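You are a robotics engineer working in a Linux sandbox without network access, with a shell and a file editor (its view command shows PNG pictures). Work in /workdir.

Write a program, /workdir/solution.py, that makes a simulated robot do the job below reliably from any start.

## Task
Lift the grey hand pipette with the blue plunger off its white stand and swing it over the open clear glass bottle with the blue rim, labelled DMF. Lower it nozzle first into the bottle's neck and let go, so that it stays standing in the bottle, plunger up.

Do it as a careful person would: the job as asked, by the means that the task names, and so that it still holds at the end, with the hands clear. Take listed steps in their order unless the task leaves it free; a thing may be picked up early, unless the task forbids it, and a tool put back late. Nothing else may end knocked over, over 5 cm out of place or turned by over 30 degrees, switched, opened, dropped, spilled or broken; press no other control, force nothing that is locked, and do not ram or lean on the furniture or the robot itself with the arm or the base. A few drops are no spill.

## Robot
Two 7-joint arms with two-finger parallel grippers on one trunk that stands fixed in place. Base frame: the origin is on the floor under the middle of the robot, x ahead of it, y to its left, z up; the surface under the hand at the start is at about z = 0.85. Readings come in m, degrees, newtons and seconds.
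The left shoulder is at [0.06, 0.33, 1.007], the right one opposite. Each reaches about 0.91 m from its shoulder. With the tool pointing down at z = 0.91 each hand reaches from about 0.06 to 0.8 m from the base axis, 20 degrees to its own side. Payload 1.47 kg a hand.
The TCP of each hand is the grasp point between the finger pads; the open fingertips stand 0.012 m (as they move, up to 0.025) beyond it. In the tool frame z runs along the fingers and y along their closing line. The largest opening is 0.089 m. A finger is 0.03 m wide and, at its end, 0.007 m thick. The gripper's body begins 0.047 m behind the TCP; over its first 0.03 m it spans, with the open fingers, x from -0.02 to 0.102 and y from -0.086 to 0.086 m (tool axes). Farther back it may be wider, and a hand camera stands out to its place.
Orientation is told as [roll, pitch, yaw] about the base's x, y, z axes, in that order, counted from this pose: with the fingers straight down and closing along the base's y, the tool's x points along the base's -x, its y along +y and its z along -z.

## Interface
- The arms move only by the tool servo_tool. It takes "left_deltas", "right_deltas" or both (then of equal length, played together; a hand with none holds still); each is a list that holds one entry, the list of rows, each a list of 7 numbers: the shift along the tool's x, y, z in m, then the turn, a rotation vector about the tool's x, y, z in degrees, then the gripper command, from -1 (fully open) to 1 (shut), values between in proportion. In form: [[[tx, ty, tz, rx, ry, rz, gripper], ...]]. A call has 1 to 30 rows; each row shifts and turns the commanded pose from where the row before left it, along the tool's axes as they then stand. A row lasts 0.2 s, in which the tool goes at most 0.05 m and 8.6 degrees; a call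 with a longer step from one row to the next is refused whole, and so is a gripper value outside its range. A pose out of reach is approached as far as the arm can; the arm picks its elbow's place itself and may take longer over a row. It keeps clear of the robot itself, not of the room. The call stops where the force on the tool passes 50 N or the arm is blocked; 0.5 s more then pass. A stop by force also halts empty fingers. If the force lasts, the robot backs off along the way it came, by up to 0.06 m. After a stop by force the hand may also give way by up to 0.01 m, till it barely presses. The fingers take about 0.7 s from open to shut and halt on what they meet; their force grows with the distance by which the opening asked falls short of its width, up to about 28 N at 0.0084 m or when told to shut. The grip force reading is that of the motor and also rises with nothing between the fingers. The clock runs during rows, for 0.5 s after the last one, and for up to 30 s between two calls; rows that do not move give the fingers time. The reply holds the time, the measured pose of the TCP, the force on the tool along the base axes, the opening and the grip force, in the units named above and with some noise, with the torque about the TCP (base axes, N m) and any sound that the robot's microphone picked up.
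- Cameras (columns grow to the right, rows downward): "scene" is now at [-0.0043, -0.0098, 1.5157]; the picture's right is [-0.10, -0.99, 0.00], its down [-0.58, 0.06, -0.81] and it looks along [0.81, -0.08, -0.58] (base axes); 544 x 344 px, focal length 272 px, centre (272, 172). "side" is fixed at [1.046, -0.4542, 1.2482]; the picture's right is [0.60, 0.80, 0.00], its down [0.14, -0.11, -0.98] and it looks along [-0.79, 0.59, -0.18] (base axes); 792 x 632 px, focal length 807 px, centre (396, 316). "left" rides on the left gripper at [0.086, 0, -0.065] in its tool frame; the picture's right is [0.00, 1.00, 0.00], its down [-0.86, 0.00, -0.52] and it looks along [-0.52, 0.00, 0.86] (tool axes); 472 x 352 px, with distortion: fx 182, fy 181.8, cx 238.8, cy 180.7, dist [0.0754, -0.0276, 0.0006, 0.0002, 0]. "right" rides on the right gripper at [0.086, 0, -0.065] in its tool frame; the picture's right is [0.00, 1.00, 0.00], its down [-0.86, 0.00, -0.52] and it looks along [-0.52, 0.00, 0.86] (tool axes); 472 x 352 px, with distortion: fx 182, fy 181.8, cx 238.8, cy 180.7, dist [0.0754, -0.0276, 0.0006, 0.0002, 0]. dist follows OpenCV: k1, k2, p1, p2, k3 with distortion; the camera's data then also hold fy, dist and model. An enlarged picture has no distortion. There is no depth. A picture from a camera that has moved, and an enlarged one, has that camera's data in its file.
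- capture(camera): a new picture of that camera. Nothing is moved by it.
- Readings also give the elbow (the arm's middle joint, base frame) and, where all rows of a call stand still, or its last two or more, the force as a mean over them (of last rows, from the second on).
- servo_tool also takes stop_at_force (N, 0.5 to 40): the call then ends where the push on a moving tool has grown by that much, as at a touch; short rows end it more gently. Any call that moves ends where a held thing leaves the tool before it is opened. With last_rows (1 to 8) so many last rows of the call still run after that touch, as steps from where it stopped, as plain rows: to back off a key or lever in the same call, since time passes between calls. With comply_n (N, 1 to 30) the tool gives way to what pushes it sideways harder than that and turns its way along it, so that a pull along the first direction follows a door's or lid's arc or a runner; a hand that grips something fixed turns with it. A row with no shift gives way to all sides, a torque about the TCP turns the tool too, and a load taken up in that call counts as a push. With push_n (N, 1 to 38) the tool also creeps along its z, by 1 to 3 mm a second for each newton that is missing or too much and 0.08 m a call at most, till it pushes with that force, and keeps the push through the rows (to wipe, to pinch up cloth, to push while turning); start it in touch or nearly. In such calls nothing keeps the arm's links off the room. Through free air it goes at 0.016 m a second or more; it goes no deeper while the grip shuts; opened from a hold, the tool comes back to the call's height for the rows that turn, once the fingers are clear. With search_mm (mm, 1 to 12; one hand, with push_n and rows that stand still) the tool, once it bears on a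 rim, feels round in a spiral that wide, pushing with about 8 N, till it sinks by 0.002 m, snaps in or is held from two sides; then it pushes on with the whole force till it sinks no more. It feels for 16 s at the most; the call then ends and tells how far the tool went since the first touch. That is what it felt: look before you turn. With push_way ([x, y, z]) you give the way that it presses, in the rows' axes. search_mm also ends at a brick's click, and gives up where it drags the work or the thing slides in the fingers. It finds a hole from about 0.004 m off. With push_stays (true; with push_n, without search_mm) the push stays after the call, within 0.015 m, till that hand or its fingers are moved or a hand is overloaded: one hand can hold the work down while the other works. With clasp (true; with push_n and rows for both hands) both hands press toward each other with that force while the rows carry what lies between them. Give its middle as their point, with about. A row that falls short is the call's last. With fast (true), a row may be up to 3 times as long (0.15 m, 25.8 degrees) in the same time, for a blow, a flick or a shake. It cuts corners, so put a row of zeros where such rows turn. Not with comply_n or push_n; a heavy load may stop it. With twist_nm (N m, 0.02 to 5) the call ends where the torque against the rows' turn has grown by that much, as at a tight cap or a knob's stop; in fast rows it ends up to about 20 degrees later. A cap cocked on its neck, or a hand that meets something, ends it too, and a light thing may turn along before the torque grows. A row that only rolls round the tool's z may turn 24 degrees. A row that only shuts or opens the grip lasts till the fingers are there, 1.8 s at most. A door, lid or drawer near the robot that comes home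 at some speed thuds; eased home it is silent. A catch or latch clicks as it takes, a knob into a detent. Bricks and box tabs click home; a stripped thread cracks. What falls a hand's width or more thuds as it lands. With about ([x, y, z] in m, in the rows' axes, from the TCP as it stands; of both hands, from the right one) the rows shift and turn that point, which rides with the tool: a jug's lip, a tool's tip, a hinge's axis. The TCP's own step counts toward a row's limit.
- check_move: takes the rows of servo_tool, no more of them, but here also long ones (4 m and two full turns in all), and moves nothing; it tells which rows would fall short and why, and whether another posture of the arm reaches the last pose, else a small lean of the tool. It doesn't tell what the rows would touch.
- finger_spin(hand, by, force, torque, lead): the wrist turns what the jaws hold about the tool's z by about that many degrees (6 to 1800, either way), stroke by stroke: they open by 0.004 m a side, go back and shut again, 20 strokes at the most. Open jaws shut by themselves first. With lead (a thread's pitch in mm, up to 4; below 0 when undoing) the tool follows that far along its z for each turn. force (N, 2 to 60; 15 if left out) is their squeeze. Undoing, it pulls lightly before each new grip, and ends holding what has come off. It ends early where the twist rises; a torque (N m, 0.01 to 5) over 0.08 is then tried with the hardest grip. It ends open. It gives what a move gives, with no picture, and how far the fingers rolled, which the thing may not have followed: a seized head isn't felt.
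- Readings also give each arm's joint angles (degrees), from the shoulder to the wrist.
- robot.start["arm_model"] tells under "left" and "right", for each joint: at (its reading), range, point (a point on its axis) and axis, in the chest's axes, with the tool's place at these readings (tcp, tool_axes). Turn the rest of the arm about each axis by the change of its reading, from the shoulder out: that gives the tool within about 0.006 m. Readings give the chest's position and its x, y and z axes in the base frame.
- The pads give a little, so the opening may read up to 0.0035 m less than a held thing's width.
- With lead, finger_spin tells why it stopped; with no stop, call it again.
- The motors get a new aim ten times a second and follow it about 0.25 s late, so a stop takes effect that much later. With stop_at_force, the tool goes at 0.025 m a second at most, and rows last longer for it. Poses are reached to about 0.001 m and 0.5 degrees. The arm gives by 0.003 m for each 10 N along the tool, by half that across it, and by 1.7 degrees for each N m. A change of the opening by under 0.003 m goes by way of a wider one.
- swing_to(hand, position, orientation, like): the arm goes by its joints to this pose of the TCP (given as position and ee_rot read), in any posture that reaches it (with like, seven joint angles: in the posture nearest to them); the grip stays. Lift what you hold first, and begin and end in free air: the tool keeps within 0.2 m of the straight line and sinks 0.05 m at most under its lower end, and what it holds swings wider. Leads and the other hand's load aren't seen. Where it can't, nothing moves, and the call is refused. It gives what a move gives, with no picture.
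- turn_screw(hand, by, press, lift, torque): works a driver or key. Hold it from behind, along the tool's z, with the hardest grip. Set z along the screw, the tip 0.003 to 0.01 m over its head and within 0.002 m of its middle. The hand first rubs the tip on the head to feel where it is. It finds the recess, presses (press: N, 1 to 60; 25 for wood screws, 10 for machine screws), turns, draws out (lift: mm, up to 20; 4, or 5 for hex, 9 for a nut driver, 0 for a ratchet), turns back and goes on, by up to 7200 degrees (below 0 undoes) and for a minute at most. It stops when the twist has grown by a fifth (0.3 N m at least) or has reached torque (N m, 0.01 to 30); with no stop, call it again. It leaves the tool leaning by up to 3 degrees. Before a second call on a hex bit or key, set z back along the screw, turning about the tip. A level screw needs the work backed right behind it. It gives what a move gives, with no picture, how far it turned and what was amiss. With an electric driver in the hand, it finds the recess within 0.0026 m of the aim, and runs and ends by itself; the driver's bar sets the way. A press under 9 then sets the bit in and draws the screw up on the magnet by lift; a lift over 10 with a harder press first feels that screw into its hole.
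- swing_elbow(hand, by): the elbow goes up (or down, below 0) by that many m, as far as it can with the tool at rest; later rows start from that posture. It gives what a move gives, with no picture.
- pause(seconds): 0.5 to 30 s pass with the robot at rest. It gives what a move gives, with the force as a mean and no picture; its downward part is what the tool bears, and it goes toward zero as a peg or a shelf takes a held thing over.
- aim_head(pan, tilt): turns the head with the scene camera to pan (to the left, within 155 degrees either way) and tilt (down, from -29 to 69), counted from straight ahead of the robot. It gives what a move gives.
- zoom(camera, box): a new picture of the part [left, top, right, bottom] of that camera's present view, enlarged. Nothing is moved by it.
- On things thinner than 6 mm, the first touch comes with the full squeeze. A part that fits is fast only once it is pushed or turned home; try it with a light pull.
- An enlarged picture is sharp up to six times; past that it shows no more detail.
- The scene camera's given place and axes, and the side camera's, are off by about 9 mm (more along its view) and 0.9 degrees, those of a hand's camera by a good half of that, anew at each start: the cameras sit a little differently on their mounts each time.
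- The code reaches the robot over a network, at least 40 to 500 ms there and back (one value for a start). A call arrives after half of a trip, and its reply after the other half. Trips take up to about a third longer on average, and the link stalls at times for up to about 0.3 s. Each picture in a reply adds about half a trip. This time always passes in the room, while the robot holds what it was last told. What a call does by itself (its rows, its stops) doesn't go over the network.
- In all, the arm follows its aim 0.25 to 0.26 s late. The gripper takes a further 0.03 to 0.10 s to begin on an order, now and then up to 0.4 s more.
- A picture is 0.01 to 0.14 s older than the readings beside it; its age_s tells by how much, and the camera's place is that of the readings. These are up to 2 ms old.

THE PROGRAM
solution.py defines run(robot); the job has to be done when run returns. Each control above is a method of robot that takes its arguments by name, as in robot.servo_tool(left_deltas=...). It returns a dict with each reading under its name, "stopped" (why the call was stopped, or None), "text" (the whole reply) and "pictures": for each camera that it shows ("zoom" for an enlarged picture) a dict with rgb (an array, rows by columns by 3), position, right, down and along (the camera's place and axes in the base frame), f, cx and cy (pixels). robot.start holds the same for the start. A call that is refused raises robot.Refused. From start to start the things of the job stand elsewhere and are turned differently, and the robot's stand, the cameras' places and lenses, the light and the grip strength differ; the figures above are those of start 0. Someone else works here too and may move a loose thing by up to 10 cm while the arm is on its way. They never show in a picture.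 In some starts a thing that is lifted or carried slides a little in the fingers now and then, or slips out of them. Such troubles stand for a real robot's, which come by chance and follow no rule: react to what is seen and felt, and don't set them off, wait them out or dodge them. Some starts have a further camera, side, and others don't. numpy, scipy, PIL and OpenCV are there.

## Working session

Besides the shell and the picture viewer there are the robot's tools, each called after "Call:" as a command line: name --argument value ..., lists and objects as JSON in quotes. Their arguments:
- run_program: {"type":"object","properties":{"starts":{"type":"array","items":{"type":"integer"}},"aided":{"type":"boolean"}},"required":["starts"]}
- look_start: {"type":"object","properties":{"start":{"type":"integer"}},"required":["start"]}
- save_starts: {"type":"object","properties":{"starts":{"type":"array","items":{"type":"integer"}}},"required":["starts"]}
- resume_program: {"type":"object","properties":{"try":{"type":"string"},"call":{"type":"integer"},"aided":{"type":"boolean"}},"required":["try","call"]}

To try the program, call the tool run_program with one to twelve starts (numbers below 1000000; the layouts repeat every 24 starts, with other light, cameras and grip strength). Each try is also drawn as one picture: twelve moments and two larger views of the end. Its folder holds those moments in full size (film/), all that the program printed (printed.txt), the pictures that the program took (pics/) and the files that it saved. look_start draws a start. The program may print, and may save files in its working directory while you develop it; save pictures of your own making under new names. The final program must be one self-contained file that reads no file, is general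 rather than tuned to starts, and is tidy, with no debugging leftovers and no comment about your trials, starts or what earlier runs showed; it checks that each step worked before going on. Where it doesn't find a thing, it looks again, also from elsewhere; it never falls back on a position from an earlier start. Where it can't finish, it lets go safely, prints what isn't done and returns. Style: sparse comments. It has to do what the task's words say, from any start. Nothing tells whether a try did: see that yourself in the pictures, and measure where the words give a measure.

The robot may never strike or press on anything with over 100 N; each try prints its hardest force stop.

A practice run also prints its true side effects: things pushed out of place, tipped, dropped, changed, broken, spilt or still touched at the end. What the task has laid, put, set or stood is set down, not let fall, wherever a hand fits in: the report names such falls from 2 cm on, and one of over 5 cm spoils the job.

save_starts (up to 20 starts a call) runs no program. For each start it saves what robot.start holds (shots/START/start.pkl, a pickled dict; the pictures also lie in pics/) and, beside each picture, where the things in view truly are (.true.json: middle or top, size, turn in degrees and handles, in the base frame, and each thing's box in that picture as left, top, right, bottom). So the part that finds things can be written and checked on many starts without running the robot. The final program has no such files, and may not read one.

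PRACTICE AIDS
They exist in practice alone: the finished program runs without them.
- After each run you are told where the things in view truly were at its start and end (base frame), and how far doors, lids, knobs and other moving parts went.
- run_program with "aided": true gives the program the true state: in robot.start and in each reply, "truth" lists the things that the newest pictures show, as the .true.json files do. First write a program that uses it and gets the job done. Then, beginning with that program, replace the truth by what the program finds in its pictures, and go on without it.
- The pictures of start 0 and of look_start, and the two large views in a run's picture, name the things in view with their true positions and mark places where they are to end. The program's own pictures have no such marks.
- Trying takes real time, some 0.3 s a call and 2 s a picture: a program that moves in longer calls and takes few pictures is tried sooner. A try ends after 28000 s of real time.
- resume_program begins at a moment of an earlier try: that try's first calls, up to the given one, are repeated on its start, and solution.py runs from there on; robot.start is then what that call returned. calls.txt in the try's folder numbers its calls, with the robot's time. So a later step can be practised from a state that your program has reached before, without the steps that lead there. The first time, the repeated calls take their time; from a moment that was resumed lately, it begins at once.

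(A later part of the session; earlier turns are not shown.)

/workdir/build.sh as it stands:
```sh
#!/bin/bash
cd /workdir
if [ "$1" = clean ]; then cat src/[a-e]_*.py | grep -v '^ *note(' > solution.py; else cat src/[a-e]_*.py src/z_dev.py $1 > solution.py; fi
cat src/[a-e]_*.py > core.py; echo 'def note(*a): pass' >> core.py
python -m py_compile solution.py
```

```bash
cd /workdir && cat src/e_job.py; cat src/z_dev.py; for f in src/y_*.py y_*.py; do echo "## $f"; cat $f; done 2>/dev/null
```

```text
# ---------------------------------------------------------------- the job

class Job:
    def __init__(self, robot):
        self.link = Link(robot)
        self.head = Head(self.link, "scene")
        self.hands = [Hand(self.link, "left"), Hand(self.link, "right")]
        self.hand = None
        self.stand = self.rim = None
        self.facing = 0.0
        self.taken = self.rim_measured = self.looked_again = False
        self.bearings = {}
        self.way_back = []
        self.delivery_doubts = np.zeros(len(DELIVERIES))
        self.hold_doubts = np.zeros(len(BENCH_HOLDS))

    def holding(self):
        return self.hand is not None and self.hand.holds()

    def idle_hand(self):
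        return self.hands[self.hand is self.hands[0]]

    def carry_boxes(self):
        return room_boxes(self.stand) + [stand_box(self.stand, self.facing)]

    def bench_boxes(self):
        return room_boxes(self.stand, on_bench=True) + [stand_box(self.stand, self.facing), bottle_box(self.rim)]

    def delivery_merits(self, hand, posture, start):
        return hand.arm.rate_deliveries(posture, start[None], self.carry_boxes(), self.rim, hand.hold)[0]

    def bring_up(self, hand, posture):
        if self.hand is not None:
            self.hand.move(self.hand.staging)
        self.hand = hand
        self.idle_hand().park()
        if self.rim is not None:
            self.watch_bottle()
        hand.swing(hand.staging, posture)

    def leave_trail(self):
        self.way_back.append(self.hand.pose())

    def go_along(self, route):
        for goal in route:
            self.leave_trail()
            self.hand.move(goal)

    def retrace(self):
        while self.way_back:
            self.hand.move(self.way_back[-1], 0.025)
            self.way_back.pop()

    def withdraw(self):
        """Takes the working hand up into free air."""
        hand = self.hand
        if hand is None:
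            return
        if not hand.holds():
            hand.grip(RELEASE_WIDTH if hand.command < 0 else APPROACH_WIDTH)
            if hand.pose()[2] < BENCH + 0.22:
                hand.glide(backed_off(hand.pose(), 0.06), 0.015, stop_at_force=10)
        self.retrace()
        height = carry_height(hand.hold) if hand.holds() else CARRY_HEIGHT
        if hand.pose()[2] < height - 0.01:
            hand.move(at_height(hand.pose(), height))

    # ---- finding things

    def viewpoints(self):
        for hand in self.hands:
            hand.park()
        self.hand = None
        self.head.aim(0, 38)
        yield from (self.head, *self.hands)
        for hand in self.hands:
            self.bring_up(hand, POSTURES[0])
            hand.calibrate()
            yield hand
            hand.move(hand.lookout)
            yield hand

    @staticmethod
    def scan(camera, shape, height, **options):
        return surest(camera.find(shape, np.array([x, y, BENCH + height]), 0.22, **options)
                      for x, y in product((0.65, 0.42), (0.0, 0.35, -0.35)))

    def seen_in_bottle(self, camera):
        rest = np.r_[self.rim[:2], BENCH + 0.003 + PIPETTE_LENGTH]
        seen = camera.find(HEAD, rest, 0.06, sink=0.01, lean=0.3)
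        return bool(seen) and np.linalg.norm(seen.place - rest) < 0.03 and seen.axis[2] > 0.9

    def survey(self):
        """Finds the bottle, and the pipette: "in bottle", "on stand" or "fallen" (with its sighting)."""
        rim = hung = fallen = None
        for camera in self.viewpoints():
            rim = rim or self.scan(camera, RIM, RIM_HEIGHT)
            if rim:
                self.rim, self.rim_measured = np.r_[rim.place[:2], BENCH + RIM_HEIGHT], False
            if self.taken:
                if self.seen_in_bottle(camera):
                    return "in bottle", None
                hung = hung or camera.find(HEAD, self.stand, 0.06)
                fallen = hung or fallen or self.scan(camera, HEAD, 0.02, lean=0.3, stances=FALLEN)
            else:
                hung = hung or self.scan(camera, HEAD, FORK_HEIGHT)
            if rim and hung:
                self.stand = np.r_[hung.place[:2], BENCH + FORK_HEIGHT]
                return "on stand", None
            if rim and fallen:
                return "fallen", fallen
        raise Setback("the pipette was not found" if rim else "the bottle was not found", cost=5)

    def rim_sightings(self):
        """What the working hand's camera sees of the rim from where it is, and then from beside the bottle."""
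        hand, views = self.hand, side_views(self.rim, self.hand.hold)
        yield hand.find(RIM, self.rim, 0.14, sink=FIXED)
        for _ in range(4):
            here = hand.pose()
            _, room = hand.arm.follow(hand.posture().repeat(len(views), 0), [here, views],
                                      self.carry_boxes(), APPROACH_WIDTH, hand.hold)
            if room.max() < 0.01:
                return
            nearest = (np.linalg.norm((views - here) * [1, 1, 1, 0.003, 0], axis=1) + 9 * (room < 0.01)).argmin()
            self.go_along([views[nearest]])
            views = np.delete(views, nearest, 0)
            yield hand.find(RIM, self.rim, 0.14, sink=FIXED)

    def measure_bottle(self):
        seen = surest(self.rim_sightings(), enough=0.6)
        self.retrace()
        if not seen:
            raise Setback("the bottle was not seen", cost=3)
        self.rim, self.rim_measured = seen.place, True

    def watch_bottle(self):
        """For each camera that stands still and sees the bottle, whether that is where it last was."""
        verdicts = []
        for camera in (self.head, self.idle_hand()):
            seen = camera.find(RIM, self.rim, 0.14)
            if seen:
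                bearing = camera.bearing(seen.place)
                before, within = self.bearings.get(camera, (camera.bearing(self.rim), 0.05))
                self.bearings[camera] = bearing, 0.0025
                verdicts.append(np.linalg.norm(bearing - before) < within)
                note("watch", camera.name, np.linalg.norm(bearing - before) * 1e3, within)
        return verdicts

    # ---- from the stand

    def choose_arm(self):
        """Brings up the arm that does the job with the most room. Returns the grasp yaw and whether it swung."""
        things = self.stand, self.facing, self.rim
        if self.hand is not None:
            stay, _, stay_yaw = self.hand.arm.plan_fetch(self.hand.posture(), self.hand.pose(), *things)
            note("stay", stay, stay_yaw)
            if stay > 0.055:
                return stay_yaw, False
        plans = [hand.arm.plan_fetch(POSTURES, hand.staging, *things) for hand in self.hands]
        best = int(plans[1][0] > plans[0][0] + 0.003)
        merit, posture, yaw = plans[best]
        note("plans", [(round(float(p[0]), 4), int(np.degrees(p[1][0]).round()), float(p[2])) for p in plans])
        if self.hand is not None and stay > max(0, merit - 0.012):
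            return stay_yaw, False
        if merit < 0:
            raise Setback("neither arm can take the pipette to the bottle")
        self.bring_up(self.hands[best], posture)
        return yaw, True

    def study(self, yaw):
        """Measures stand and bottle from above the stand's front."""
        hand = self.hand
        hand.move(fetch_route(self.stand, self.facing, yaw)[0])
        hand.calibrate()
        seen = hand.find(HEAD, self.stand, 0.15)
        if not seen:
            raise Setback("the pipette was not seen on its stand")
        self.stand = seen.place
        facing, met = plate_yaw(hand.look(self.stand - 0.2 * UP, 0.12), self.stand)
        note("facing", facing, met)
        if met > 0.6:
            self.facing = facing
        self.measure_bottle()

    def take(self):
        yaw, _ = self.choose_arm()
        for _ in range(3):
            self.study(yaw)
            yaw, swung = self.choose_arm()
            if not swung:
                break
        else:
            raise Setback("no arm suits the stand and the bottle")
        hand = self.hand
        for stage, step, within in ((1, 0.035, 0.005), (2, 0.025, 0.003), (3, 0.012, 0.0012)):
            hand.move(fetch_route(self.stand, self.facing, yaw)[stage], step, within)
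            seen = hand.find(HEAD, self.stand, 0.05)
            if not seen or np.linalg.norm(seen.place - self.stand) > 0.006:
                raise Setback("the pipette is not where it was")
            self.stand = seen.place
        grasp, lifted, out, tipped, up = fetch_route(self.stand, self.facing, yaw)[3:]
        hand.grip(0)
        hand.hold = Hold()
        try:
            if not hand.holds_body():
                raise Setback("the fingers did not close on the pipette")
            hand.move(lifted, within=0.0015)
            seen = hand.inspect()
            if not seen or seen.place[2] < self.stand[2] + 0.003:
                raise Setback("the pipette did not come up with the fingers")
        except Setback:
            hand.glide(grasp, 0.01)
            hand.grip(APPROACH_WIDTH)
            raise
        self.taken = True
        hand.move(out, 0.015)
        hand.move(tipped)
        hand.move(up)

    # ---- from and to the bench

    def plan_pick(self, hand, posture, start, fallen):
        """The cost of the best hold that this arm can get on the fallen pipette, its number and the route."""
        lows = [bench_grasp(fallen, hold) for hold in BENCH_HOLDS]
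        room, routes = hand.arm.plan_bench(posture, start, lows, BENCH_HOLDS, self.bench_boxes())
        cost = np.where(room > 0.002, np.arange(len(lows)) + self.hold_doubts - 200 * room, np.inf)
        note("pick", hand.name, (room * 1e3).round())
        return cost.min(), cost.argmin(), routes[cost.argmin()]

    def find_fallen(self, fallen, half):
        return self.hand.find(HEAD, fallen.place, half, lean=0.3, stances=FALLEN + [(fallen.place[2], fallen.axis)])

    def pick_up(self, fallen):
        options = []
        for hand, posture in product(self.hands, POSTURES):
            hand.hold = Hold()
            delivers = self.delivery_merits(hand, posture[None], hand.staging).max() > 0
            cost = self.plan_pick(hand, posture[None], hand.staging, fallen)[0]
            options.append((cost + 4 * (not delivers), hand, posture))
        _, hand, posture = min(options, key=lambda option: option[0])
        self.bring_up(hand, posture)
        hand.calibrate()
        self.measure_bottle()
        fallen = self.find_fallen(fallen, 0.1) or fallen
        cost, number, route = self.plan_pick(hand, hand.posture(), hand.pose(), fallen)
        if cost == np.inf:
            raise Setback("the fallen pipette is out of reach", cost=5)
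        note("hold number", number, route[2])
        hand.hold = BENCH_HOLDS[number]
        self.hold_doubts += [6 * (abs(hold.below - hand.hold.below) < 0.015) for hold in BENCH_HOLDS]
        self.go_along(route[:-1])
        self.leave_trail()
        for half in (0.1, 0.06):
            fallen = self.find_fallen(fallen, half)
            if not fallen:
                raise Setback("the fallen pipette is not where it was", cost=2)
            hand.move(at_height(bench_grasp(fallen, hand.hold), route[-2][2]), within=0.002)
        if hand.glide(bench_grasp(fallen, hand.hold), 0.01, stop_at_force=2.5) > 0.006:
            raise Setback("something is in the way of the fallen pipette", cost=3)
        hand.grip(0)
        if not hand.holds_body():
            hand.grip(APPROACH_WIDTH)
            raise Setback("the fingers did not close on the fallen pipette", cost=2)
        self.hold_doubts[:] = 0
        if number > 1:
            self.lay_down()
            raise Setback("the pipette had to be laid down for a better hold")
        self.withdraw()

    def lay_down(self):
        """Lays the held pipette on the free strip of the bench beside the stand."""
        hand = self.hand
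        if self.way_back:
            del self.way_back[:2]
            self.retrace()
        else:
            for goal in hand.arm.plan_carry(hand.posture(), hand.pose(), hand.staging, self.carry_boxes(), hand.hold):
                hand.move(goal)
        slope = np.radians(LYING_SLOPE)
        spots = [Sighting(self.stand * [1, 1, 0] + [-0.08, y + 0.07 * way, BENCH + COLLAR_RADIUS],
                          np.array([0, way * np.cos(slope), np.sin(slope)]))
                 for y in (0.22, 0.32, -0.22) for way in (1, -1)]
        lows = [bench_grasp(spot, hand.hold) for spot in spots]
        room, routes = hand.arm.plan_bench(hand.posture(), hand.pose(), lows, [hand.hold] * 6, self.bench_boxes())
        note("lay", room * 1e3)
        if room.max() < 0.002:
            raise Setback("there is no place to lay the pipette down")
        route = routes[(room - 0.001 * np.arange(6)).argmax()]
        self.go_along(route[:-1])
        self.leave_trail()
        hand.glide(route[-1], 0.01, stop_at_force=3)
        hand.grip(APPROACH_WIDTH)

    # ---- into the bottle

    def show(self):
        """Measures with the idle hand's camera how the pipette sits in the working hand."""
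        hand, witness = self.hand, self.idle_hand()
        hand.hold = LOWEST_HOLD
        self.withdraw()
        self.go_along(hand.arm.plan_carry(hand.posture(), hand.pose(), hand.showing, self.carry_boxes(), hand.hold))
        witness.calibrate()
        middle, normal = hand.pose()[:3], hand.side * hand.tool()[1][:, 1]
        stances = [(middle @ normal, turn(lean * normal) @ UP) for lean in np.radians(np.arange(-45, 46, 15))]
        seen = surest(witness.find(part, middle, 0.09, lean=0.2, stances=stances, normal=normal)
                      for part in (COLLAR, KNOB))
        if not seen:
            self.way_back.clear()
            self.lay_down()
            raise Setback("the pipette had to be laid down for a better hold")
        hand.set_hold(seen)
        hand.width_when_shown = hand.read("grip_width")

    def check_hold(self):
        seen = self.hand.inspect()
        if seen:
            return seen
        if self.holding():
            self.show()
        raise Setback("the pipette slid in the fingers")

    def check_bottle(self):
        """Whether the bottle was seen in its place."""
        verdicts = self.watch_bottle()
        if not all(verdicts):
            self.rim_measured = False
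            raise Setback("the bottle is not where it was")
        return bool(verdicts)

    def go_over_bottle(self):
        """Brings the pipette over the bottle in a posture that can lower it. Returns the hand's yaw."""
        hand = self.hand
        for over in (False, True, True):
            merits = self.delivery_merits(hand, hand.posture(), hand.pose())
            if merits.max() < 0:
                break
            stays = over & (np.abs(DELIVERIES[:, 0] - hand.pose()[3]) < 3)
            best = np.where(merits > 0, merits - self.delivery_doubts + 0.005 * stays, -np.inf).argmax()
            yaw, nod, lift = DELIVERIES[best]
            note("delivery", merits[best], yaw, nod, lift)
            if stays[best]:
                if lift:
                    self.link.call("swing_elbow", hand=hand.name, by=lift)
                self.delivery_doubts += 0.003 * (np.abs(DELIVERIES[:, 0] - yaw) < 25)
                self.delivery_doubts += 0.003 * (DELIVERIES[:, 2] <= lift)
                return yaw
            goal = delivery_route(self.rim, yaw, hand.hold)[0]
            if nod:
                hand.move(midway(hand.pose(), goal, nod))
            hand.move(goal)
            self.check_hold()
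        self.lay_down()
        raise Setback(f"the {hand.name} arm cannot lower the pipette into the bottle")

    def lower(self, yaw):
        hand = self.hand
        in_place = self.check_bottle()
        self.leave_trail()
        hand.move(delivery_route(self.rim, yaw, hand.hold)[1], 0.025, 0.002)
        if not (self.check_bottle() or in_place or self.looked_again):
            self.rim_measured, self.looked_again = False, True
            raise Setback("the bottle is out of sight", cost=0)
        for stage in (2, 3):
            seen = self.check_hold()
            note("aim", np.cross(self.rim - seen.place, seen.axis) * 1e3)
            if np.linalg.norm(np.cross(self.rim - seen.place, seen.axis)) > 0.007:
                raise Setback("the pipette does not point into the neck")
            self.leave_trail()
            off = hand.glide(delivery_route(self.rim, yaw, hand.hold)[stage], 0.012, stop_at_force=4)
            if off > 0.01 or not hand.holds():
                self.rim_measured, hand.width_when_shown = False, None
                raise Setback("the pipette did not go into the neck")
        self.way_back.clear()

    def put(self):
        hand = self.hand
        if abs(hand.pose()[4] - CARRY_TILT) > 10:
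            hand.move(pose(hand.pose()[:3], hand.pose()[3], CARRY_TILT))
        self.check_hold()
        if not self.rim_measured:
            self.measure_bottle()
        yaw = self.go_over_bottle()
        self.lower(yaw)
        hand.grip(hand.read("grip_width") + 0.004)
        hand.grip(RELEASE_WIDTH)
        back, up = delivery_route(self.rim, yaw, hand.hold)[4:]
        hand.move(back, 0.012)
        stands = self.seen_in_bottle(hand)
        hand.move(up)
        if not stands:
            raise Setback("the pipette was not seen standing in the bottle")

    def attempt(self):
        self.withdraw()
        if not self.holding():
            state, fallen = self.survey()
            if state == "in bottle":
                return
            if state == "on stand":
                self.take()
            else:
                self.pick_up(fallen)
        self.put()

    def run(self):
        patience = 10
        while patience > 0:
            try:
                self.attempt()
                print("Done: the pipette stands in the bottle.")
                return
            except Setback as setback:
                print(f"Setback: {setback}.")
                patience -= setback.cost
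        try:
            self.withdraw()
            if self.holding():
                self.lay_down()
                self.withdraw()
        except Setback as setback:
            print(f"Setback: {setback}.")
        print("Not done: the pipette does not stand in the bottle.")


def run(robot):
    Job(robot).run()


# ---- development wrapper
_LOG = open("log.txt", "w")
np.set_printoptions(precision=4, suppress=True, linewidth=220)


def note(*a):
    print("   #", *[round(float(x), 3) if isinstance(x, (float, np.floating)) else x for x in a], file=_LOG, flush=True)


_call = Link.call
_n = [0]


def _logged(self, control, **k):
    try:
        r = _call(self, control, **k)
    except Setback as e:
        print("REFUSED", e, file=_LOG, flush=True)
        raise
    _n[0] += 1
    h = k.get("hand") or ("left" if "left_deltas" in k else "right" if "right_deltas" in k else None)
    o = f"{_n[0]} t={r.get('clock')} {control} "
    if h and control != "check_move":
        o += f"{h[0]} {r.get(h+'_position')} {r.get(h+'_ee_rot')} q{np.round(r.get(h+'_joint angles')).astype(int).tolist()} F{r.get(h+'_contact_force')} w{r.get(h+'_grip_width')} {r.get(h+'_finger_force')} {r.get('stopped') or ''}"
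        o += " ".join(f" {a}={b}" for a, b in r.items() if "sound" in a or "micro" in a or "hear" in a)
    else:
        o += str(k)[:80]
    T = {t["name"]: t for t in r.get("truth", [])}
    if r.get("pictures"):
        o += " ".join(f" {n.split()[-1]}{T[n]['centre']}{T[n].get('tilt')}" for n in ("hand pipette", "glass bottle", "pipette stand") if n in T)
    print(o, file=_LOG, flush=True)
    if r.get("stopped"):
        print("   TEXT", r["text"][:600].replace("\n", " | "), file=_LOG, flush=True)
    return r


Link.call = _logged
_init = Setback.__init__
Setback.__init__ = lambda s, *a, **k: (note("SETBACK", *a), _init(s, *a, **k))[1]
## src/y_away.py
_run = run


def run(robot):
    _run(robot)
    robot.aim_head(pan=150, tilt=-20)
## src/y_drop.py

# ---- dev: deliberate drop
_move = Hand.move
_st = {}
_take = Job.take


def _dmove(self, goal, *a, **k):
    if "rng" not in _st:
        _st["rng"] = np.random.default_rng(int(abs(self.link.robot.start["left_position"][0]) * 1e4))
        _st["leg"], _st["f"] = _st["rng"].choice([0, 1, 1]), _st["rng"].uniform(0.15, 1.0)
    if self.holds() and goal[2] > CARRY_HEIGHT - 0.001 and _st["leg"] >= 0:
        _st["leg"] -= 1
        if _st["leg"] < 0:
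            p = self.pose()
            self.glide(p + _st["f"] * (goal - p), 0.035)
            note("DROP at", self.pose())
            d = _st["rng"].normal(0, 0.004, 2).tolist()
            self.servo([[0, d[0], 0.004, 0, 0, 0, 0.3], [0, 2 * d[0], 0.008, 0, 0, 0, 0.1], [0] * 6 + [0.1], [0] * 6 + [0.1]])
            self.grip(0)
            raise Setback("dropped on purpose")
    return _move(self, goal, *a, **k)


Hand.move = _dmove
## src/y_hang.py

# ---- dev: take the pipette with an odd hold, then forget it
_grip = Hand.grip
_take = Job.take
_st = {}
ODD = ODD_HOLDS


def _otake(self):
    if _st.get("done"):
        return _take(self)
    _st["done"] = True
    rng = np.random.default_rng(int(abs(self.link.robot.start["left_position"][0]) * 1e4))
    tilt, below, short = ODD[rng.integers(len(ODD))]
    note("ODD", tilt, below, short)
    yaw, _ = self.choose_arm()
    for _ in range(3):
        self.study(yaw)
        yaw, swung = self.choose_arm()
        if not swung:
            break
    hand = self.hand
    hand.move(fetch_route(self.stand, self.facing, yaw)[1])
    self.stand = hand.find(HEAD, self.stand, 0.05).place
    g = pose(self.stand - below * UP - short * heading(yaw), yaw, tilt)
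    hand.move(backed_off(g, 0.09))
    hand.move(g, 0.012, 0.0012)
    hand.grip(0)
    self.taken = True
    g[2] += 0.006
    hand.move(g)
    g[:3] -= 0.056 * heading(self.facing)
    hand.move(g, 0.015)
    g[2] += 0.02
    g[4] = CARRY_TILT
    hand.move(g)
    hand.move(at_height(g, CARRY_HEIGHT))
    hand.hold = Hold()


Job.take = _otake


def _quick(self):
    try:
        self.attempt()
        print("Done")
    except Setback as e:
        print("Setback", e)


Job.run = _quick
## src/y_lay.py

# ---- dev: lay it down once, then go on
_put = Job.put
_st = {}


def _lput(self):
    if not _st:
        _st["done"] = True
        self.hand.inspect()
        self.lay_down()
        raise Setback("laid down on purpose")
    _put(self)


Job.put = _lput
## src/y_level.py

def run(robot):
    class H(Hand):
        def __init__(s, link):
            s.link, s.name, s.side, s.command = link, "left", 1, 1.0
    link = Link(robot); h = H(link)
    p = h.pose()
    h.glide(at_height(p, CARRY_HEIGHT), 0.035)
    link.call("capture", camera="left")
## src/y_meas.py

def run(robot):
    j = Job(robot)
    j.survey()
    side = Camera(j.link, "side")
    side.look(j.stand - 0.02 * UP, 0.06)
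    side.look(j.stand - 0.1 * UP, 0.13)
    side.look(j.rim - 0.02 * UP, 0.05)
    side.look(j.rim - 0.07 * UP, 0.09)
    h = j.hands[0]
    j.bring_up(h, POSTURES[0]); h.calibrate()
    h.move(pose(j.stand + [0.0, 0.14, 0.15], -60, 10))
    h.move(pose(j.stand + [0.01, 0.10, 0.0], -88, 0))
    h.look(j.stand - 0.02 * UP, 0.06)
    h.look(j.stand - 0.08 * UP, 0.12)
    print(h.shift, h.twist)
    h.move(pose(j.stand + [0.0, 0.14, 0.15], -60, 10))
## src/y_moved.py

# ---- dev: act as if the bottle had been elsewhere till the pipette was taken
_put = Job.put
_st = {}


def _mput(self):
    if not _st:
        _st["done"] = True
        rng = np.random.default_rng(int(abs(self.link.robot.start["left_position"][0]) * 1e4))
        for _ in range(50):
            old = self.rim + rng.uniform(0.04, 0.1) * heading(rng.uniform(0, 360))
            if np.linalg.norm((old - self.stand)[:2]) > 0.14 and old[0] < 0.82:
                break
        note("FAKE rim", old, "true", self.rim)
        for camera in self.bearings:
            self.bearings[camera] = self.bearings[camera][0] + camera.bearing(old) - camera.bearing(self.rim), 0.0025
        self.rim = old
    _put(self)


Job.put = _mput
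## src/y_regrip.py

# ---- dev: deliver, take it out again with an odd hold, deliver again
def _again(self):
    self.attempt()
    rng = np.random.default_rng(int(abs(self.link.robot.start["left_position"][0]) * 1e4))
    below, short = rng.uniform(*BELOW_RANGE), -0.027
    hand = self.hand
    yaw = hand.pose()[3]
    rest = np.r_[self.rim[:2], BENCH + 0.003 + PIPETTE_LENGTH]
    hand.grip(0.06)
    hand.move(pose(rest - 0.08 * heading(yaw) + 0.01 * UP, yaw, 3))
    seen = hand.find(HEAD, rest, 0.06, sink=0.01, lean=0.3)
    note("ODD", below, short, *seen)
    hand.move(pose(seen.place - below * UP - short * heading(yaw), yaw, 3), 0.012)
    hand.grip(0)
    p = hand.pose()
    p[:3] += 0.17 * seen.axis
    hand.move(p, 0.012)
    hand.move(pose(self.stand * [1, 1, 0] + [-0.02, 0.15, 1.26], 0, CARRY_TILT))
    hand.hold = Hold()
    self.rim_measured = True
    _run(self)


_run = Job.run
Job.run = _again
## src/y_stop.py

_fr = fetch_route
def fetch_route(stand, facing, yaw):
    r = _fr(stand, facing, yaw)
    if np.ndim(yaw) == 0:
        r[-1][4] = -10
    return r
_mv = Hand.move
def mv(self, goal, *a, **k):
    if goal[4] == -10:
        self.glide(pose(self.pose()[:3] + [-0.005, 0, 0.01], goal[3], -10), 0.035)
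    _mv(self, goal, *a, **k)
Hand.move = mv

def run(robot):
    j = Job(robot)
    try:
        j.survey(); j.take()
        j.link.call("capture", camera=j.hand.name)
        for k in range(4):
            p = j.hand.pose(); p[1] += 0.2 * (-1) ** k; p[2] -= 0.1 * (-1) ** k
            j.hand.move(p)
            j.link.call("capture", camera=j.hand.name)
    except Setback as e:
        print(e)
    j.link.call("capture", camera=j.hand.name)
## y_*.py
```

```bash
cd /workdir && ./build.sh src/y_moved.py && cat sm.sh lg.sh && ls runs | tail -5
```

```text
#!/bin/bash
# summary of holds and setbacks: sm.sh run_prefix
for d in runs/$1_start*; do echo -n "${d#*start}: "; awk '/# hold [-0-9]/{k=sprintf("(%.0f %.0f %.0f)",$3,$4*1000,$5*1000); if(k!=p) printf "%s ",k; p=k} /SETBACK/{sub(/.*SETBACK /,""); printf "[%s] ",$0} /# delivery/{d=$4" "$5" "$6} /# aim/{gsub(/[][]/," "); a=a sprintf(" %.1f",sqrt($3*$3+$4*$4))} END{print " | "d" | aim"a}' $d/log.txt; done
#!/bin/bash
# compact log: lg.sh run_dir [from] [to]
grep -v ' zoom \| capture ' runs/$1/log.txt | sed -e 's/servo_tool //' -e 's/, /,/g' -e 's/  */ /g' | cut -c1-${4:-190} | sed -n "${2:-1},${3:-400}p"
028_start2027
029_start17
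029_start2
029_start2020
029_start7
```

Call:
run_program --starts '[17,2020,5,6]' --aided true

```text
start 17: the program ran to its end; ended at 108 s after 65 calls; force stops 0; side effects: none; picture: runs/030_start17/film.png
truly, at the start (base frame, m): hand pipette middle [0.5, -0.12, 0.985], turned -90.0 degrees; glass bottle middle [0.677, -0.138, 0.921], turned 161.0 degrees; pipette plunger middle [0.5, -0.12, 1.096], slid to -0.0 (shut 0.0, open 0.014); pipette stand middle [0.5, -0.12, 0.959], turned -90.0 degrees
truly, at the end (base frame, m): hand pipette middle [0.677, -0.139, 0.946], turned -147.0 degrees; glass bottle middle [0.677, -0.138, 0.921], turned 161.0 degrees; pipette plunger middle [0.682, -0.123, 1.055], slid to -0.0 (shut 0.0, open 0.014); pipette stand middle [0.5, -0.12, 0.959], turned -90.0 degrees; sample pot cap middle [0.619, 0.054, 0.901], turned -90.0 degrees; sample pot middle [0.619, 0.054, 0.877], turned -90.0 degrees; bottle cap middle [0.825, -0.012, 0.862], turned -90.0 degrees; tube cap middle [0.65, -0.416, 0.964], turned 175.0 degrees; vial rack middle [0.701, 0.215, 0.93], turned -90.0 degrees; used pipette tip middle [0.567, 0.143, 0.853], turned -160.0 degrees
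truly, parts that move: pipette plunger slides from 0 (shut) to 14 (open) mm: -0 at the start, -0 to -0 on the way, -0 at the end; tip drawer slides from 0 (shut) to 380 (open) mm: 0 at the start, 0 to 0 on the way, 0 at the end
Setback: the bottle is not where it was.
Done: the pipette stands in the bottle.

start 2020: the program ran to its end; ended at 835 s after 474 calls; force stops 0; side effects: none; picture: runs/030_start2020/film.png
truly, at the start (base frame, m): hand pipette middle [0.55, -0.12, 0.985], turned -90.0 degrees; glass bottle middle [0.659, -0.132, 0.921], turned -2.0 degrees; pipette plunger middle [0.55, -0.12, 1.096], slid to -0.0 (shut 0.0, open 0.014); pipette stand middle [0.55, -0.12, 0.959], turned -90.0 degrees
truly, at the end (base frame, m): hand pipette middle [0.426, -0.019, 0.861], turned 10.0 degrees; glass bottle middle [0.659, -0.132, 0.921], turned -2.0 degrees; pipette plunger middle [0.415, 0.09, 0.869], slid to -0.0 (shut 0.0, open 0.014); pipette stand middle [0.55, -0.12, 0.959], turned -90.0 degrees; sample pot cap middle [0.675, 0.052, 0.901], turned -87.0 degrees; used pipette tip middle [0.617, 0.143, 0.853], turned -160.0 degrees
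truly, parts that move: pipette plunger slides from 0 (shut) to 14 (open) mm: -0 at the start, -0 to -0 on the way, -0 at the end; tip drawer slides from 0 (shut) to 380 (open) mm: 0 at the start, 0 to 0 on the way, 0 at the end; shaker dial turns from 0 (shut) to 140 (open) degrees: 0 at the start, 0 to 0 on the way, 0 at the end
Setback: the bottle is not where it was.
Setback: the right arm cannot lower the pipette into the bottle.
Setback: the pipette slipped out of the fingers.
Setback: the pipette slipped out of the fingers.
Setback: the left arm cannot lower the pipette into the bottle.
Setback: the left arm cannot lower the pipette into the bottle.
Setback: the left arm cannot lower the pipette into the bottle.
Setback: the left arm cannot lower the pipette into the bottle.
Setback: the pipette slipped out of the fingers.
Setback: the pipette slipped out of the fingers.
Not done: the pipette does not stand in the bottle.

start 5: the program ran to its end; ended at 70 s after 65 calls; force stops 0; side effects: none; picture: runs/030_start5/film.png
truly, at the start (base frame, m): hand pipette middle [0.5, -0.17, 0.985], turned -90.0 degrees; glass bottle middle [0.613, -0.086, 0.921], turned 88.0 degrees; pipette plunger middle [0.5, -0.17, 1.096], slid to -0.0 (shut 0.0, open 0.014); sample pot cap middle [0.619, 0.004, 0.901], turned -90.0 degrees; used pipette tip middle [0.567, 0.093, 0.853], turned -160.0 degrees; pipette stand middle [0.5, -0.17, 0.959], turned -90.0 degrees; sample pot middle [0.619, 0.004, 0.877], turned -90.0 degrees; vial rack middle [0.701, 0.165, 0.93], turned -90.0 degrees
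truly, at the end (base frame, m): hand pipette middle [0.613, -0.083, 0.946], turned -115.0 degrees; glass bottle middle [0.613, -0.086, 0.921], turned 88.0 degrees; pipette plunger middle [0.613, -0.075, 1.056], slid to -0.0 (shut 0.0, open 0.014); sample pot cap middle [0.619, 0.004, 0.901], turned -90.0 degrees; pipette stand middle [0.5, -0.17, 0.959], turned -90.0 degrees; sample pot middle [0.619, 0.004, 0.877], turned -90.0 degrees; vial rack middle [0.701, 0.165, 0.93], turned -90.0 degrees; used pipette tip middle [0.567, 0.093, 0.853], turned -160.0 degrees
truly, parts that move: pipette plunger slides from 0 (shut) to 14 (open) mm: -0 at the start, -0 to -0 on the way, -0 at the end; tip drawer slides from 0 (shut) to 380 (open) mm: 0 at the start, 0 to 0 on the way, 0 at the end; shaker dial turns from 0 (shut) to 140 (open) degrees: 0 at the start, 0 to 0 on the way, 0 at the end
Setback: the bottle is not where it was.
Done: the pipette stands in the bottle.

start 6: the program ran to its end; ended at 67 s after 63 calls; force stops 0; side effects: none; picture: runs/030_start6/film.png
truly, at the start (base frame, m): hand pipette middle [0.55, -0.07, 0.985], turned -90.0 degrees; glass bottle middle [0.738, -0.039, 0.921], turned 91.0 degrees; pipette plunger middle [0.55, -0.07, 1.096], slid to -0.0 (shut 0.0, open 0.014); pipette stand middle [0.55, -0.07, 0.959], turned -90.0 degrees
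truly, at the end (base frame, m): hand pipette middle [0.737, -0.04, 0.946], turned -146.0 degrees; glass bottle middle [0.738, -0.039, 0.921], turned 91.0 degrees; pipette plunger middle [0.724, -0.038, 1.056], slid to -0.0 (shut 0.0, open 0.014); sample pot cap middle [0.669, 0.104, 0.901], turned -90.0 degrees; pipette stand middle [0.55, -0.07, 0.959], turned -90.0 degrees; sample pot middle [0.669, 0.104, 0.877], turned -90.0 degrees; vial rack middle [0.751, 0.265, 0.93], turned -90.0 degrees; bottle cap middle [0.875, 0.038, 0.862], turned -90.0 degrees; used pipette tip middle [0.617, 0.193, 0.853], turned -160.0 degrees
truly, parts that move: pipette plunger slides from 0 (shut) to 14 (open) mm: -0 at the start, -0 to -0 on the way, -0 at the end; tip drawer slides from 0 (shut) to 380 (open) mm: 0 at the start, 0 to 0 on the way, 0 at the end; shaker dial turns from 0 (shut) to 140 (open) degrees: 0 at the start, 0 to 0 on the way, 0 at the end
Setback: the bottle is not where it was.
Done: the pipette stands in the bottle.
```

```bash
cd /workdir && ./lg.sh 030_start2020 1 140 170
```

```text
1 t=3.1 l [0.3374,0.4315,1.3235] [0.1,-40.2,-17.9] q[67,-69,-20,103,-42,101,-169] F[-1.2,0.6,0.3] w0.0081 0.1 
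2 t=6.2 r [0.3349,-0.4304,1.3242] [-0.2,-40.1,18.1] q[71,-70,-19,103,-45,104,-167] F[0.1,0.3,0.2] w0.0081 0.0 
3 t=7.7 aim_head {'pan': 0,'tilt': 38}
 # find scene False 1 0.95 [ 0.5655 -0.1214 1.0632] [0. 0. 1.] 0.95
 # find left True 1 0.655 [ 0.6542 -0.1441 0.9861] [-0. 0. 1.] 0.85
 # plans [(-0.975,64,0.0),(0.0366,88,-18.0)]
 # find left True 1 0.648 [ 0.6539 -0.1439 0.9862] [-0. 0. 1.] 0.85
 # watch left 6.761 0.05
18 t=20.4 swing_to r [0.4262,-0.1004,1.2529] [0.1,60.1,-165.1] q[83,-48,-24,130,-68,60,62] F[0.1,-0.7,1.0] w0.0081 0.1 
19 t=23.1 r [0.4411,-0.0818,1.2096] [0.1,70.1,162.4] q[74,-24,-10,125,-76,80,98] F[-0.8,0.2,0.4] w0.0081 0.1 
20 t=24.9 r [0.4411,-0.0819,1.2097] [0.1,70.1,162.4] q[74,-24,-10,125,-76,80,98] F[1.0,-0.7,-0.4] w0.0888 0.1 
22 t=26.7 r [0.4411,-0.0819,1.2097] [0.0,70.1,162.4] q[74,-24,-10,125,-76,80,98] F[-0.2,0.3,-1.3] w0.0453 0.0 
 # calibrate 1.0 [ 3.4962 0.7055 -11.2925]
 # find right False 1 0.967 [ 0.5501 -0.1197 1.0659] [-0. -0. 1.] 0.713
 # facing 1.0 0.883
 # find right True 1 0.534 [ 0.6615 -0.1321 0.992 ] [-0. 0. 1.] 0.675
 # stay 0.03 -17.0
 # plans [(0.0364,88,1.0),(0.0375,40,-17.0)]
29 t=34.2 r [0.4404,-0.0857,1.0744] [1.2,81.7,163.8] q[72,-16,-8,143,-91,79,127] F[0.2,-0.6,0.5] w0.0453 0.1 
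 # find right False 1 0.954 [ 0.5498 -0.1199 1.0649] [-0. 0. 1.] 0.975
31 t=36.3 r [0.4835,-0.099,1.0346] [-81.8,89.6,81.5] q[67,-5,-11,144,-104,80,141] F[0.0,-0.1,-1.0] w0.0453 0.0 
 # find right False 1 0.833 [ 0.5502 -0.12 1.0648] [-0. 0. 1.] 0.988
33 t=39.0 r [0.5445,-0.1199,1.0338] [108.4,89.8,-88.7] q[61,0,-16,139,-111,72,142] F[0.1,0.4,0.2] w0.0453 0.0 
34 t=40.3 r [0.5452,-0.1178,1.0348] [107.7,89.8,-89.4] q[61,0,-16,139,-111,72,142] F[0.0,1.5,0.5] w0.0453 0.1 
 # find right False 1 0.903 [ 0.5502 -0.1201 1.0643] [-0. -0. 1.] 0.988
36 t=42.2 r [0.5452,-0.1179,1.0349] [109.5,89.8,-87.7] q[61,0,-16,139,-111,72,142] F[0.1,-0.1,0.5] w0.0205 22.5 
37 t=43.6 r [0.545,-0.1187,1.038] [-66.5,89.9,96.7] q[61,-1,-16,139,-112,72,142] F[0.1,-0.1,-0.8] w0.0205 23.3 
 # find right False 12 0.919 [ 0.5499 -0.1202 1.0678] [-0.006 -0.0021 1. ] 0.975
 # hold 0.336 0.03 0.0 aside -0.033 0.123
39 t=46.1 r [0.4901,-0.1187,1.0393] [-45.8,89.9,117.2] q[64,-8,-11,146,-106,78,140] F[0.9,0.5,-1.7] w0.0205 22.3 
40 t=47.6 r [0.4901,-0.1192,1.0583] [-179.6,82.8,-16.6] q[64,-6,-10,147,-110,85,143] F[0.3,0.1,-0.5] w0.0205 23.1 
41 t=50.0 r [0.4891,-0.1217,1.2407] [-179.6,82.9,-16.6] q[65,-25,-10,136,-107,78,114] F[0.4,-0.2,-0.4] w0.0205 22.9 
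 # FAKE rim [ 0.7329 -0.1703 0.992 ] true [ 0.6615 -0.1321 0.992 ]
 # find right False 12 0.825 [ 0.4905 -0.122 1.271 ] [-0.125 0.0362 0.9915] 0.988
 # hold 0.376 0.03 0.0 aside -0.199 0.062
 # delivery 0.02 60.0 25.0 0.12
43 t=54.2 r [0.6034,-0.1573,1.2419] [-0.9,71.7,-159.4] q[79,-30,-57,120,-77,12,54] F[0.2,0.1,-0.2] w0.0205 22.6 
44 t=57.5 r [0.7187,-0.1935,1.2406] [179.3,83.0,59.2] q[130,-97,-62,96,-54,27,-36] F[0.2,-0.7,-0.4] w0.0205 22.8 
 # find right False 12 0.849 [ 0.7185 -0.1937 1.2703] [-0.0675 -0.1181 0.9907] 0.988
 # hold 0.818 0.03 -0.001 aside -0.003 0.133
 # delivery 0.033 60.0 0.0 0.12
46 t=60.9 swing_elbow r [0.7185,-0.1933,1.2404] [179.3,83.1,59.1] q[120,-72,-76,100,12,16,-79] F[0.8,0.9,0.1] w0.0205 22.8 
 # find left True 1 0.652 [ 0.654 -0.144 0.9861] [-0. 0. 1.] 0.863
 # watch left 53.241 0.003
 # SETBACK the bottle is not where it was
 # find right False 12 0.81 [ 0.7183 -0.1933 1.2704] [-0.0681 -0.1183 0.9906] 0.988
 # hold 0.947 0.03 -0.001 aside -0.091 0.122
51 t=65.5 r [0.4132,-0.2623,1.2403] [178.8,83.0,58.8] q[61,-89,-50,155,17,19,-66] F[0.4,-0.1,-1.4] w0.0205 22.8 
 # find right True 1 0.868 [ 0.6599 -0.1303 0.992 ] [-0. -0. 1.] 0.912
54 t=70.0 r [0.7158,-0.1904,1.2394] [178.6,83.0,58.7] q[120,-72,-76,100,12,16,-80] F[-0.1,-0.4,-1.4] w0.0094 20.3 
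 # delivery 0.032 90.0 0.0 0.12
55 t=72.5 r [0.6615,-0.1587,1.2408] [-178.4,83.0,91.6] q[128,-76,-77,82,12,56,-77] F[-0.4,-0.6,-1.7] w0.0094 20.7 
 # find right False 12 0.591 [ 0.6614 -0.1922 1.2515] [ 0.0034 -0.0495 0.9988] 0.512
 # find right False 12 0.903 [ 0.6613 -0.1922 1.2515] [ 0.0057 -0.0497 0.9987] 0.662
 # find right False 12 0.902 [ 0.6612 -0.1921 1.2514] [ 0.0056 -0.0485 0.9988] 0.675
 # find right False 12 0.903 [ 0.6612 -0.1921 1.2513] [ 0.0063 -0.0483 0.9988] 0.675
 # hold -4.215 0.012 -0.038 aside -0.307 0.124
 # find right False 12 0.87 [ 0.6613 -0.1922 1.2515] [ 0.005 -0.0507 0.9987] 0.662
 # hold -4.093 0.012 -0.038 aside -0.273 0.093
62 t=81.2 r [0.4276,-0.1008,1.2529] [0.5,59.8,-164.8] q[5,-47,23,135,6,30,13] F[0.1,0.2,-0.8] w0.0094 20.0 
 # lay [25. -0.7872 -5.8022 -1.9323 25. 25. ]
63 t=84.7 r [0.4286,-0.1015,1.2154] [-0.2,34.6,-127.6] q[30,-29,-4,117,14,62,-30] F[-0.1,0.1,-0.7] w0.0094 20.1 
64 t=88.0 r [0.4321,-0.1013,1.1735] [0.0,9.2,-90.0] q[37,-9,-8,94,7,91,-62] F[-0.5,0.1,-0.4] w0.0094 20.5 
65 t=90.8 r [0.4699,0.1563,1.1356] [0.0,9.2,-90.1] q[47,37,2,38,5,98,-41] F[0.5,-0.2,-1.5] w0.0094 20.4 
66 t=102.0 r [0.4712,0.1581,0.8806] [0.0,9.2,-90.1] q[47,32,1,89,7,52,-46] F[-0.3,-0.1,0.0] w0.0094 20.8 
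67 t=103.5 r [0.4712,0.1581,0.8807] [0.0,9.2,-90.1] q[47,32,1,89,7,52,-46] F[0.0,-0.7,0.5] w0.0452 0.2 
 # SETBACK the right arm cannot lower the pipette into the bottle
68 t=104.7 r [0.4712,0.1581,0.8806] [0.0,9.2,-90.1] q[47,32,1,89,7,52,-46] F[0.6,0.6,0.6] w0.0522 0.0 
69 t=108.2 r [0.4717,0.1493,0.9394] [0.0,9.2,-90.1] q[46,28,1,86,7,59,-46] F[-0.2,-0.4,0.6] w0.0522 0.1 
70 t=111.0 r [0.4664,0.1569,1.135] [0.0,9.2,-90.1] q[46,36,3,41,4,96,-41] F[0.4,0.0,-0.8] w0.0522 0.1 
71 t=114.3 r [0.4339,-0.1024,1.1744] [0.0,9.2,-90.1] q[32,-8,-4,93,8,91,-62] F[-0.1,-0.3,0.2] w0.0522 0.3 
72 t=117.7 r [0.429,-0.1011,1.2159] [0.2,34.8,-127.1] q[29,-29,-3,117,15,62,-30] F[0.1,0.2,-0.7] w0.0522 0.1 
73 t=121.0 r [0.4277,-0.1002,1.2524] [0.3,59.8,-165.0] q[5,-47,23,135,6,30,12] F[0.2,0.1,1.4] w0.0522 0.1 
74 t=125.1 swing_to r [0.3366,-0.432,1.3236] [0.1,-40.1,17.8] q[2,-11,-35,68,-156,-95,-44] F[0.0,0.5,-0.2] w0.0522 0.1 
75 t=126.3 aim_head {'pan': 0,'tilt': 38}
 # find scene False 1 []
 # find scene False 1 []
 # find scene False 96 0.75 [0.4822 0.1761 0.8584] [-0.1749 0.9572 0.2306] 1.0
 # find left True 1 0.651 [ 0.6541 -0.1441 0.986 ] [0. 0. 1.] 0.875
 # find left False 1 0.211
 # find left False 1 0.231
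 # pick left [ 25. 25. 25. 25. -2. 25. 25. 25. 20. 25. 25. 25. -11. 25.]
 # pick left [ 25. 25. 25. 25. -2. 25. 25. 25. 20. 25. 25. 25. -11. 25.]
 # pick left [ 25. 25. 25. 25. -2. 25. 25. 25. 20. 25. 25. 25. -11. 25.]
 # pick right [ -2. -1. -2. 25. -3. 25. -1. 25. -3. -1000. 8. 25. -3. 25.]
 # pick right [ 10. 24. -1000. 25. -1. -1000. -1000. 25. -0. -1000. -1000. 25. -1. 25.]
 # pick right [-1. -5. 2. 25. -3. 25. -0. 25. -3. -2. 2. 25. -3. 25.]
 # find right True 1 0.826 [ 0.6606 -0.1347 0.9919] [-0. -0. 1.] 0.8
 # watch right 10.445 0.05
94 t=141.2 swing_to l [0.4259,0.1007,1.2527] [-0.2,59.8,164.8] q[37,-42,1,134,-34,36,42] F[0.6,-1.2,-0.1] w0.0081 0.2 
95 t=143.1 l [0.426,0.1008,1.2524] [-0.3,59.7,164.7] q[37,-42,1,134,-34,36,42] F[0.2,-0.3,0.1] w0.0885 0.0 
97 t=145.0 l [0.426,0.1008,1.2524] [-0.3,59.7,164.7] q[37,-42,1,134,-34,36,42] F[0.1,0.5,0.5] w0.045 0.1 
 # calibrate 1.0 [-0.925 3.9669 -3.254 ]
 # find left True 1 0.882 [ 0.6597 -0.132 0.992 ] [-0. 0. 1.] 0.875
 # find left False 97 0.685 [0.4643 0.1786 0.8641] [-0.0508 0.9958 0.0755] 0.475
 # find left False 97 0.681 [0.4644 0.1784 0.8642] [-0.048 0.9968 0.0636] 0.487
 # find left False 97 0.687 [0.4644 0.1785 0.8638] [-0.0533 0.9959 0.073 ] 0.475
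 # pick left [ 25. 25. 25. 25. -2. 25. 25. 25. 20. 25. 25. 25. -11. 25.]
 # hold number 0 [ 0.4871 0.1493 1.13 100.3553 76.6653]
105 t=153.1 l [0.4288,0.0974,1.2141] [0.6,36.3,-136.9] q[17,-10,31,93,-31,94,88] F[-1.2,0.4,-0.5] w0.045 0.1 
106 t=157.1 l [0.43,0.0987,1.1747] [-0.1,13.5,-79.6] q[12,6,28,76,-12,110,138] F[-0.2,-0.7,0.1] w0.045 0.0 
107 t=158.8 l [0.4873,0.1477,1.1353] [0.2,13.5,-79.6] q[8,7,24,81,-13,102,130] F[-0.2,0.0,-0.2] w0.045 0.1 
 # find left False 97 0.803 [0.4621 0.1772 0.8661] [-0.0481 0.9941 0.0967] 0.925
110 t=162.8 l [0.4633,0.149,1.1351] [-0.1,5.4,-87.3] q[4,-3,21,92,-4,93,118] F[-0.6,0.4,-0.4] w0.045 0.0 
 # find left False 97 0.738 [0.462 0.1769 0.8662] [-0.0487 0.9943 0.0944] 0.95
112 t=165.2 l [0.4633,0.1489,1.135] [-0.1,5.4,-87.3] q[4,-3,21,92,-4,93,118] F[0.2,0.5,0.4] w0.045 0.0 
113 t=176.5 l [0.4638,0.1504,0.8788] [0.3,5.4,-87.2] q[5,3,21,128,-8,51,124] F[0.0,0.0,0.0] w0.045 0.2 
114 t=178.1 l [0.4638,0.1504,0.879] [0.3,5.4,-87.2] q[5,3,21,128,-8,51,124] F[-0.7,1.4,0.0] w0.0207 22.9 
115 t=181.4 l [0.4894,0.1484,1.1356] [-0.3,13.6,-79.8] q[9,8,22,80,-13,102,130] F[0.2,-0.2,0.2] w0.0002 17.2 heard=thud
 # SETBACK the pipette slipped out of the fingers
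116 t=183.0 l [0.4894,0.1485,1.1354] [-0.3,13.7,-79.8] q[9,8,22,80,-13,102,130] F[0.0,-0.1,0.8] w0.0451 0.0 
117 t=184.3 l [0.4874,0.1474,1.1356] [0.2,13.6,-79.6] q[9,7,22,81,-13,102,130] F[0.2,0.2,-0.4] w0.0451 0.0 
118 t=186.2 l [0.4298,0.0983,1.1766] [0.2,13.6,-79.6] q[14,6,26,75,-12,110,137] F[0.3,0.8,-0.9] w0.0451 0.0 
119 t=190.2 l [0.4283,0.0973,1.2114] [0.3,36.1,-137.1] q[19,-10,29,94,-32,94,88] F[-0.4,0.8,0.1] w0.0451 0.1 
120 t=194.1 l [0.4253,0.1008,1.2534] [0.2,59.8,165.3] q[36,-42,2,134,-33,36,41] F[0.5,0.0,0.9] w0.0451 0.1 
121 t=198.0 swing_to l [0.3364,0.431,1.3237] [0.3,-40.2,-18.0] q[-1,-12,-32,68,-155,-94,-45] F[0.6,0.2,-0.5] w0.0451 0.1 
122 t=199.2 aim_head {'pan': 0,'tilt': 38}
 # find scene False 1 []
 # find scene False 1 []
 # find scene False 96 0.865 [0.511 0.1295 0.8584] [-0.1986 0.9762 0.0871] 1.0
 # find left True 1 0.73 [ 0.6579 -0.1366 0.992 ] [-0. 0. 1.] 0.838
 # find left False 1 0.197
 # find left False 1 0.236
 # pick left [ 25. 25. 25. -1000. -2. 25. 25. 25. 5. 25. 25. -1000. -1. 25.]
 # pick left [25. 25. 25. 25. -2. 25. 25. 25. 5. 25. 25. 25. -1. 25.]
 # pick left [25. 25. 25. 25. -2. 25. 25. 25. 5. 25. 25. 25. -1. 25.]
 # pick right [ -2. -5. -0. 25. -4. -1000. -1. 12. -4. -1000. 5. 25. -11. 15.]
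 # pick right [ 12. 5. 25. 25. -1. -1000. 12. 12. -2. -1000. 25. 23. -10. 15.]
 # pick right [ -7. -3. -0. 25. -4. -1000. -6. 12. -4. -1000. 9. 25. -1. 15.]
 # find right True 1 0.811 [ 0.6604 -0.1348 0.992 ] [-0. -0. 1.] 0.775
 # watch right 0.323 0.003
141 t=211.6 swing_to l [0.4251,0.1011,1.2528] [0.4,60.1,165.4] q[37,-42,1,134,-34,35,41] F[-0.2,-0.6,-0.5] w0.0451 0.0 
142 t=212.8 l [0.4256,0.1011,1.2526] [0.3,60.0,165.3] q[37,-42,1,134,-34,36,41] F[-0.1,0.1,-1.2] w0.0451 0.1 
 # find left True 1 0.895 [ 0.6592 -0.1319 0.992 ] [-0. 0. 1.] 0.887
 # find left False 97 0.924 [0.4918 0.1319 0.8635] [-0.1804 0.9793 0.0917] 0.9
 # pick left [25. 25. 25. 25. -2. 25. 25. 25. 6. 25. 25. 25. -1. 25.]
 # hold number 0 [ 0.4968 0.1044 1.13 100.4369 84.7404]
147 t=219.1 l [0.4286,0.0986,1.2142] [-0.1,32.9,-137.2] q[19,-9,28,91,-29,95,86] F[-0.2,0.6,-0.1] w0.0451 0.0 
148 t=223.3 l [0.4286,0.0999,1.1749] [-0.1,5.3,-79.6] q[12,-1,22,83,-3,102,134] F[0.0,-0.1,-0.2] w0.0451 0.0 
149 t=225.0 l [0.4975,0.1039,1.1358] [-0.1,5.3,-79.7] q[12,9,20,78,-7,97,132] F[0.1,0.3,-0.2] w0.0451 0.1 
```

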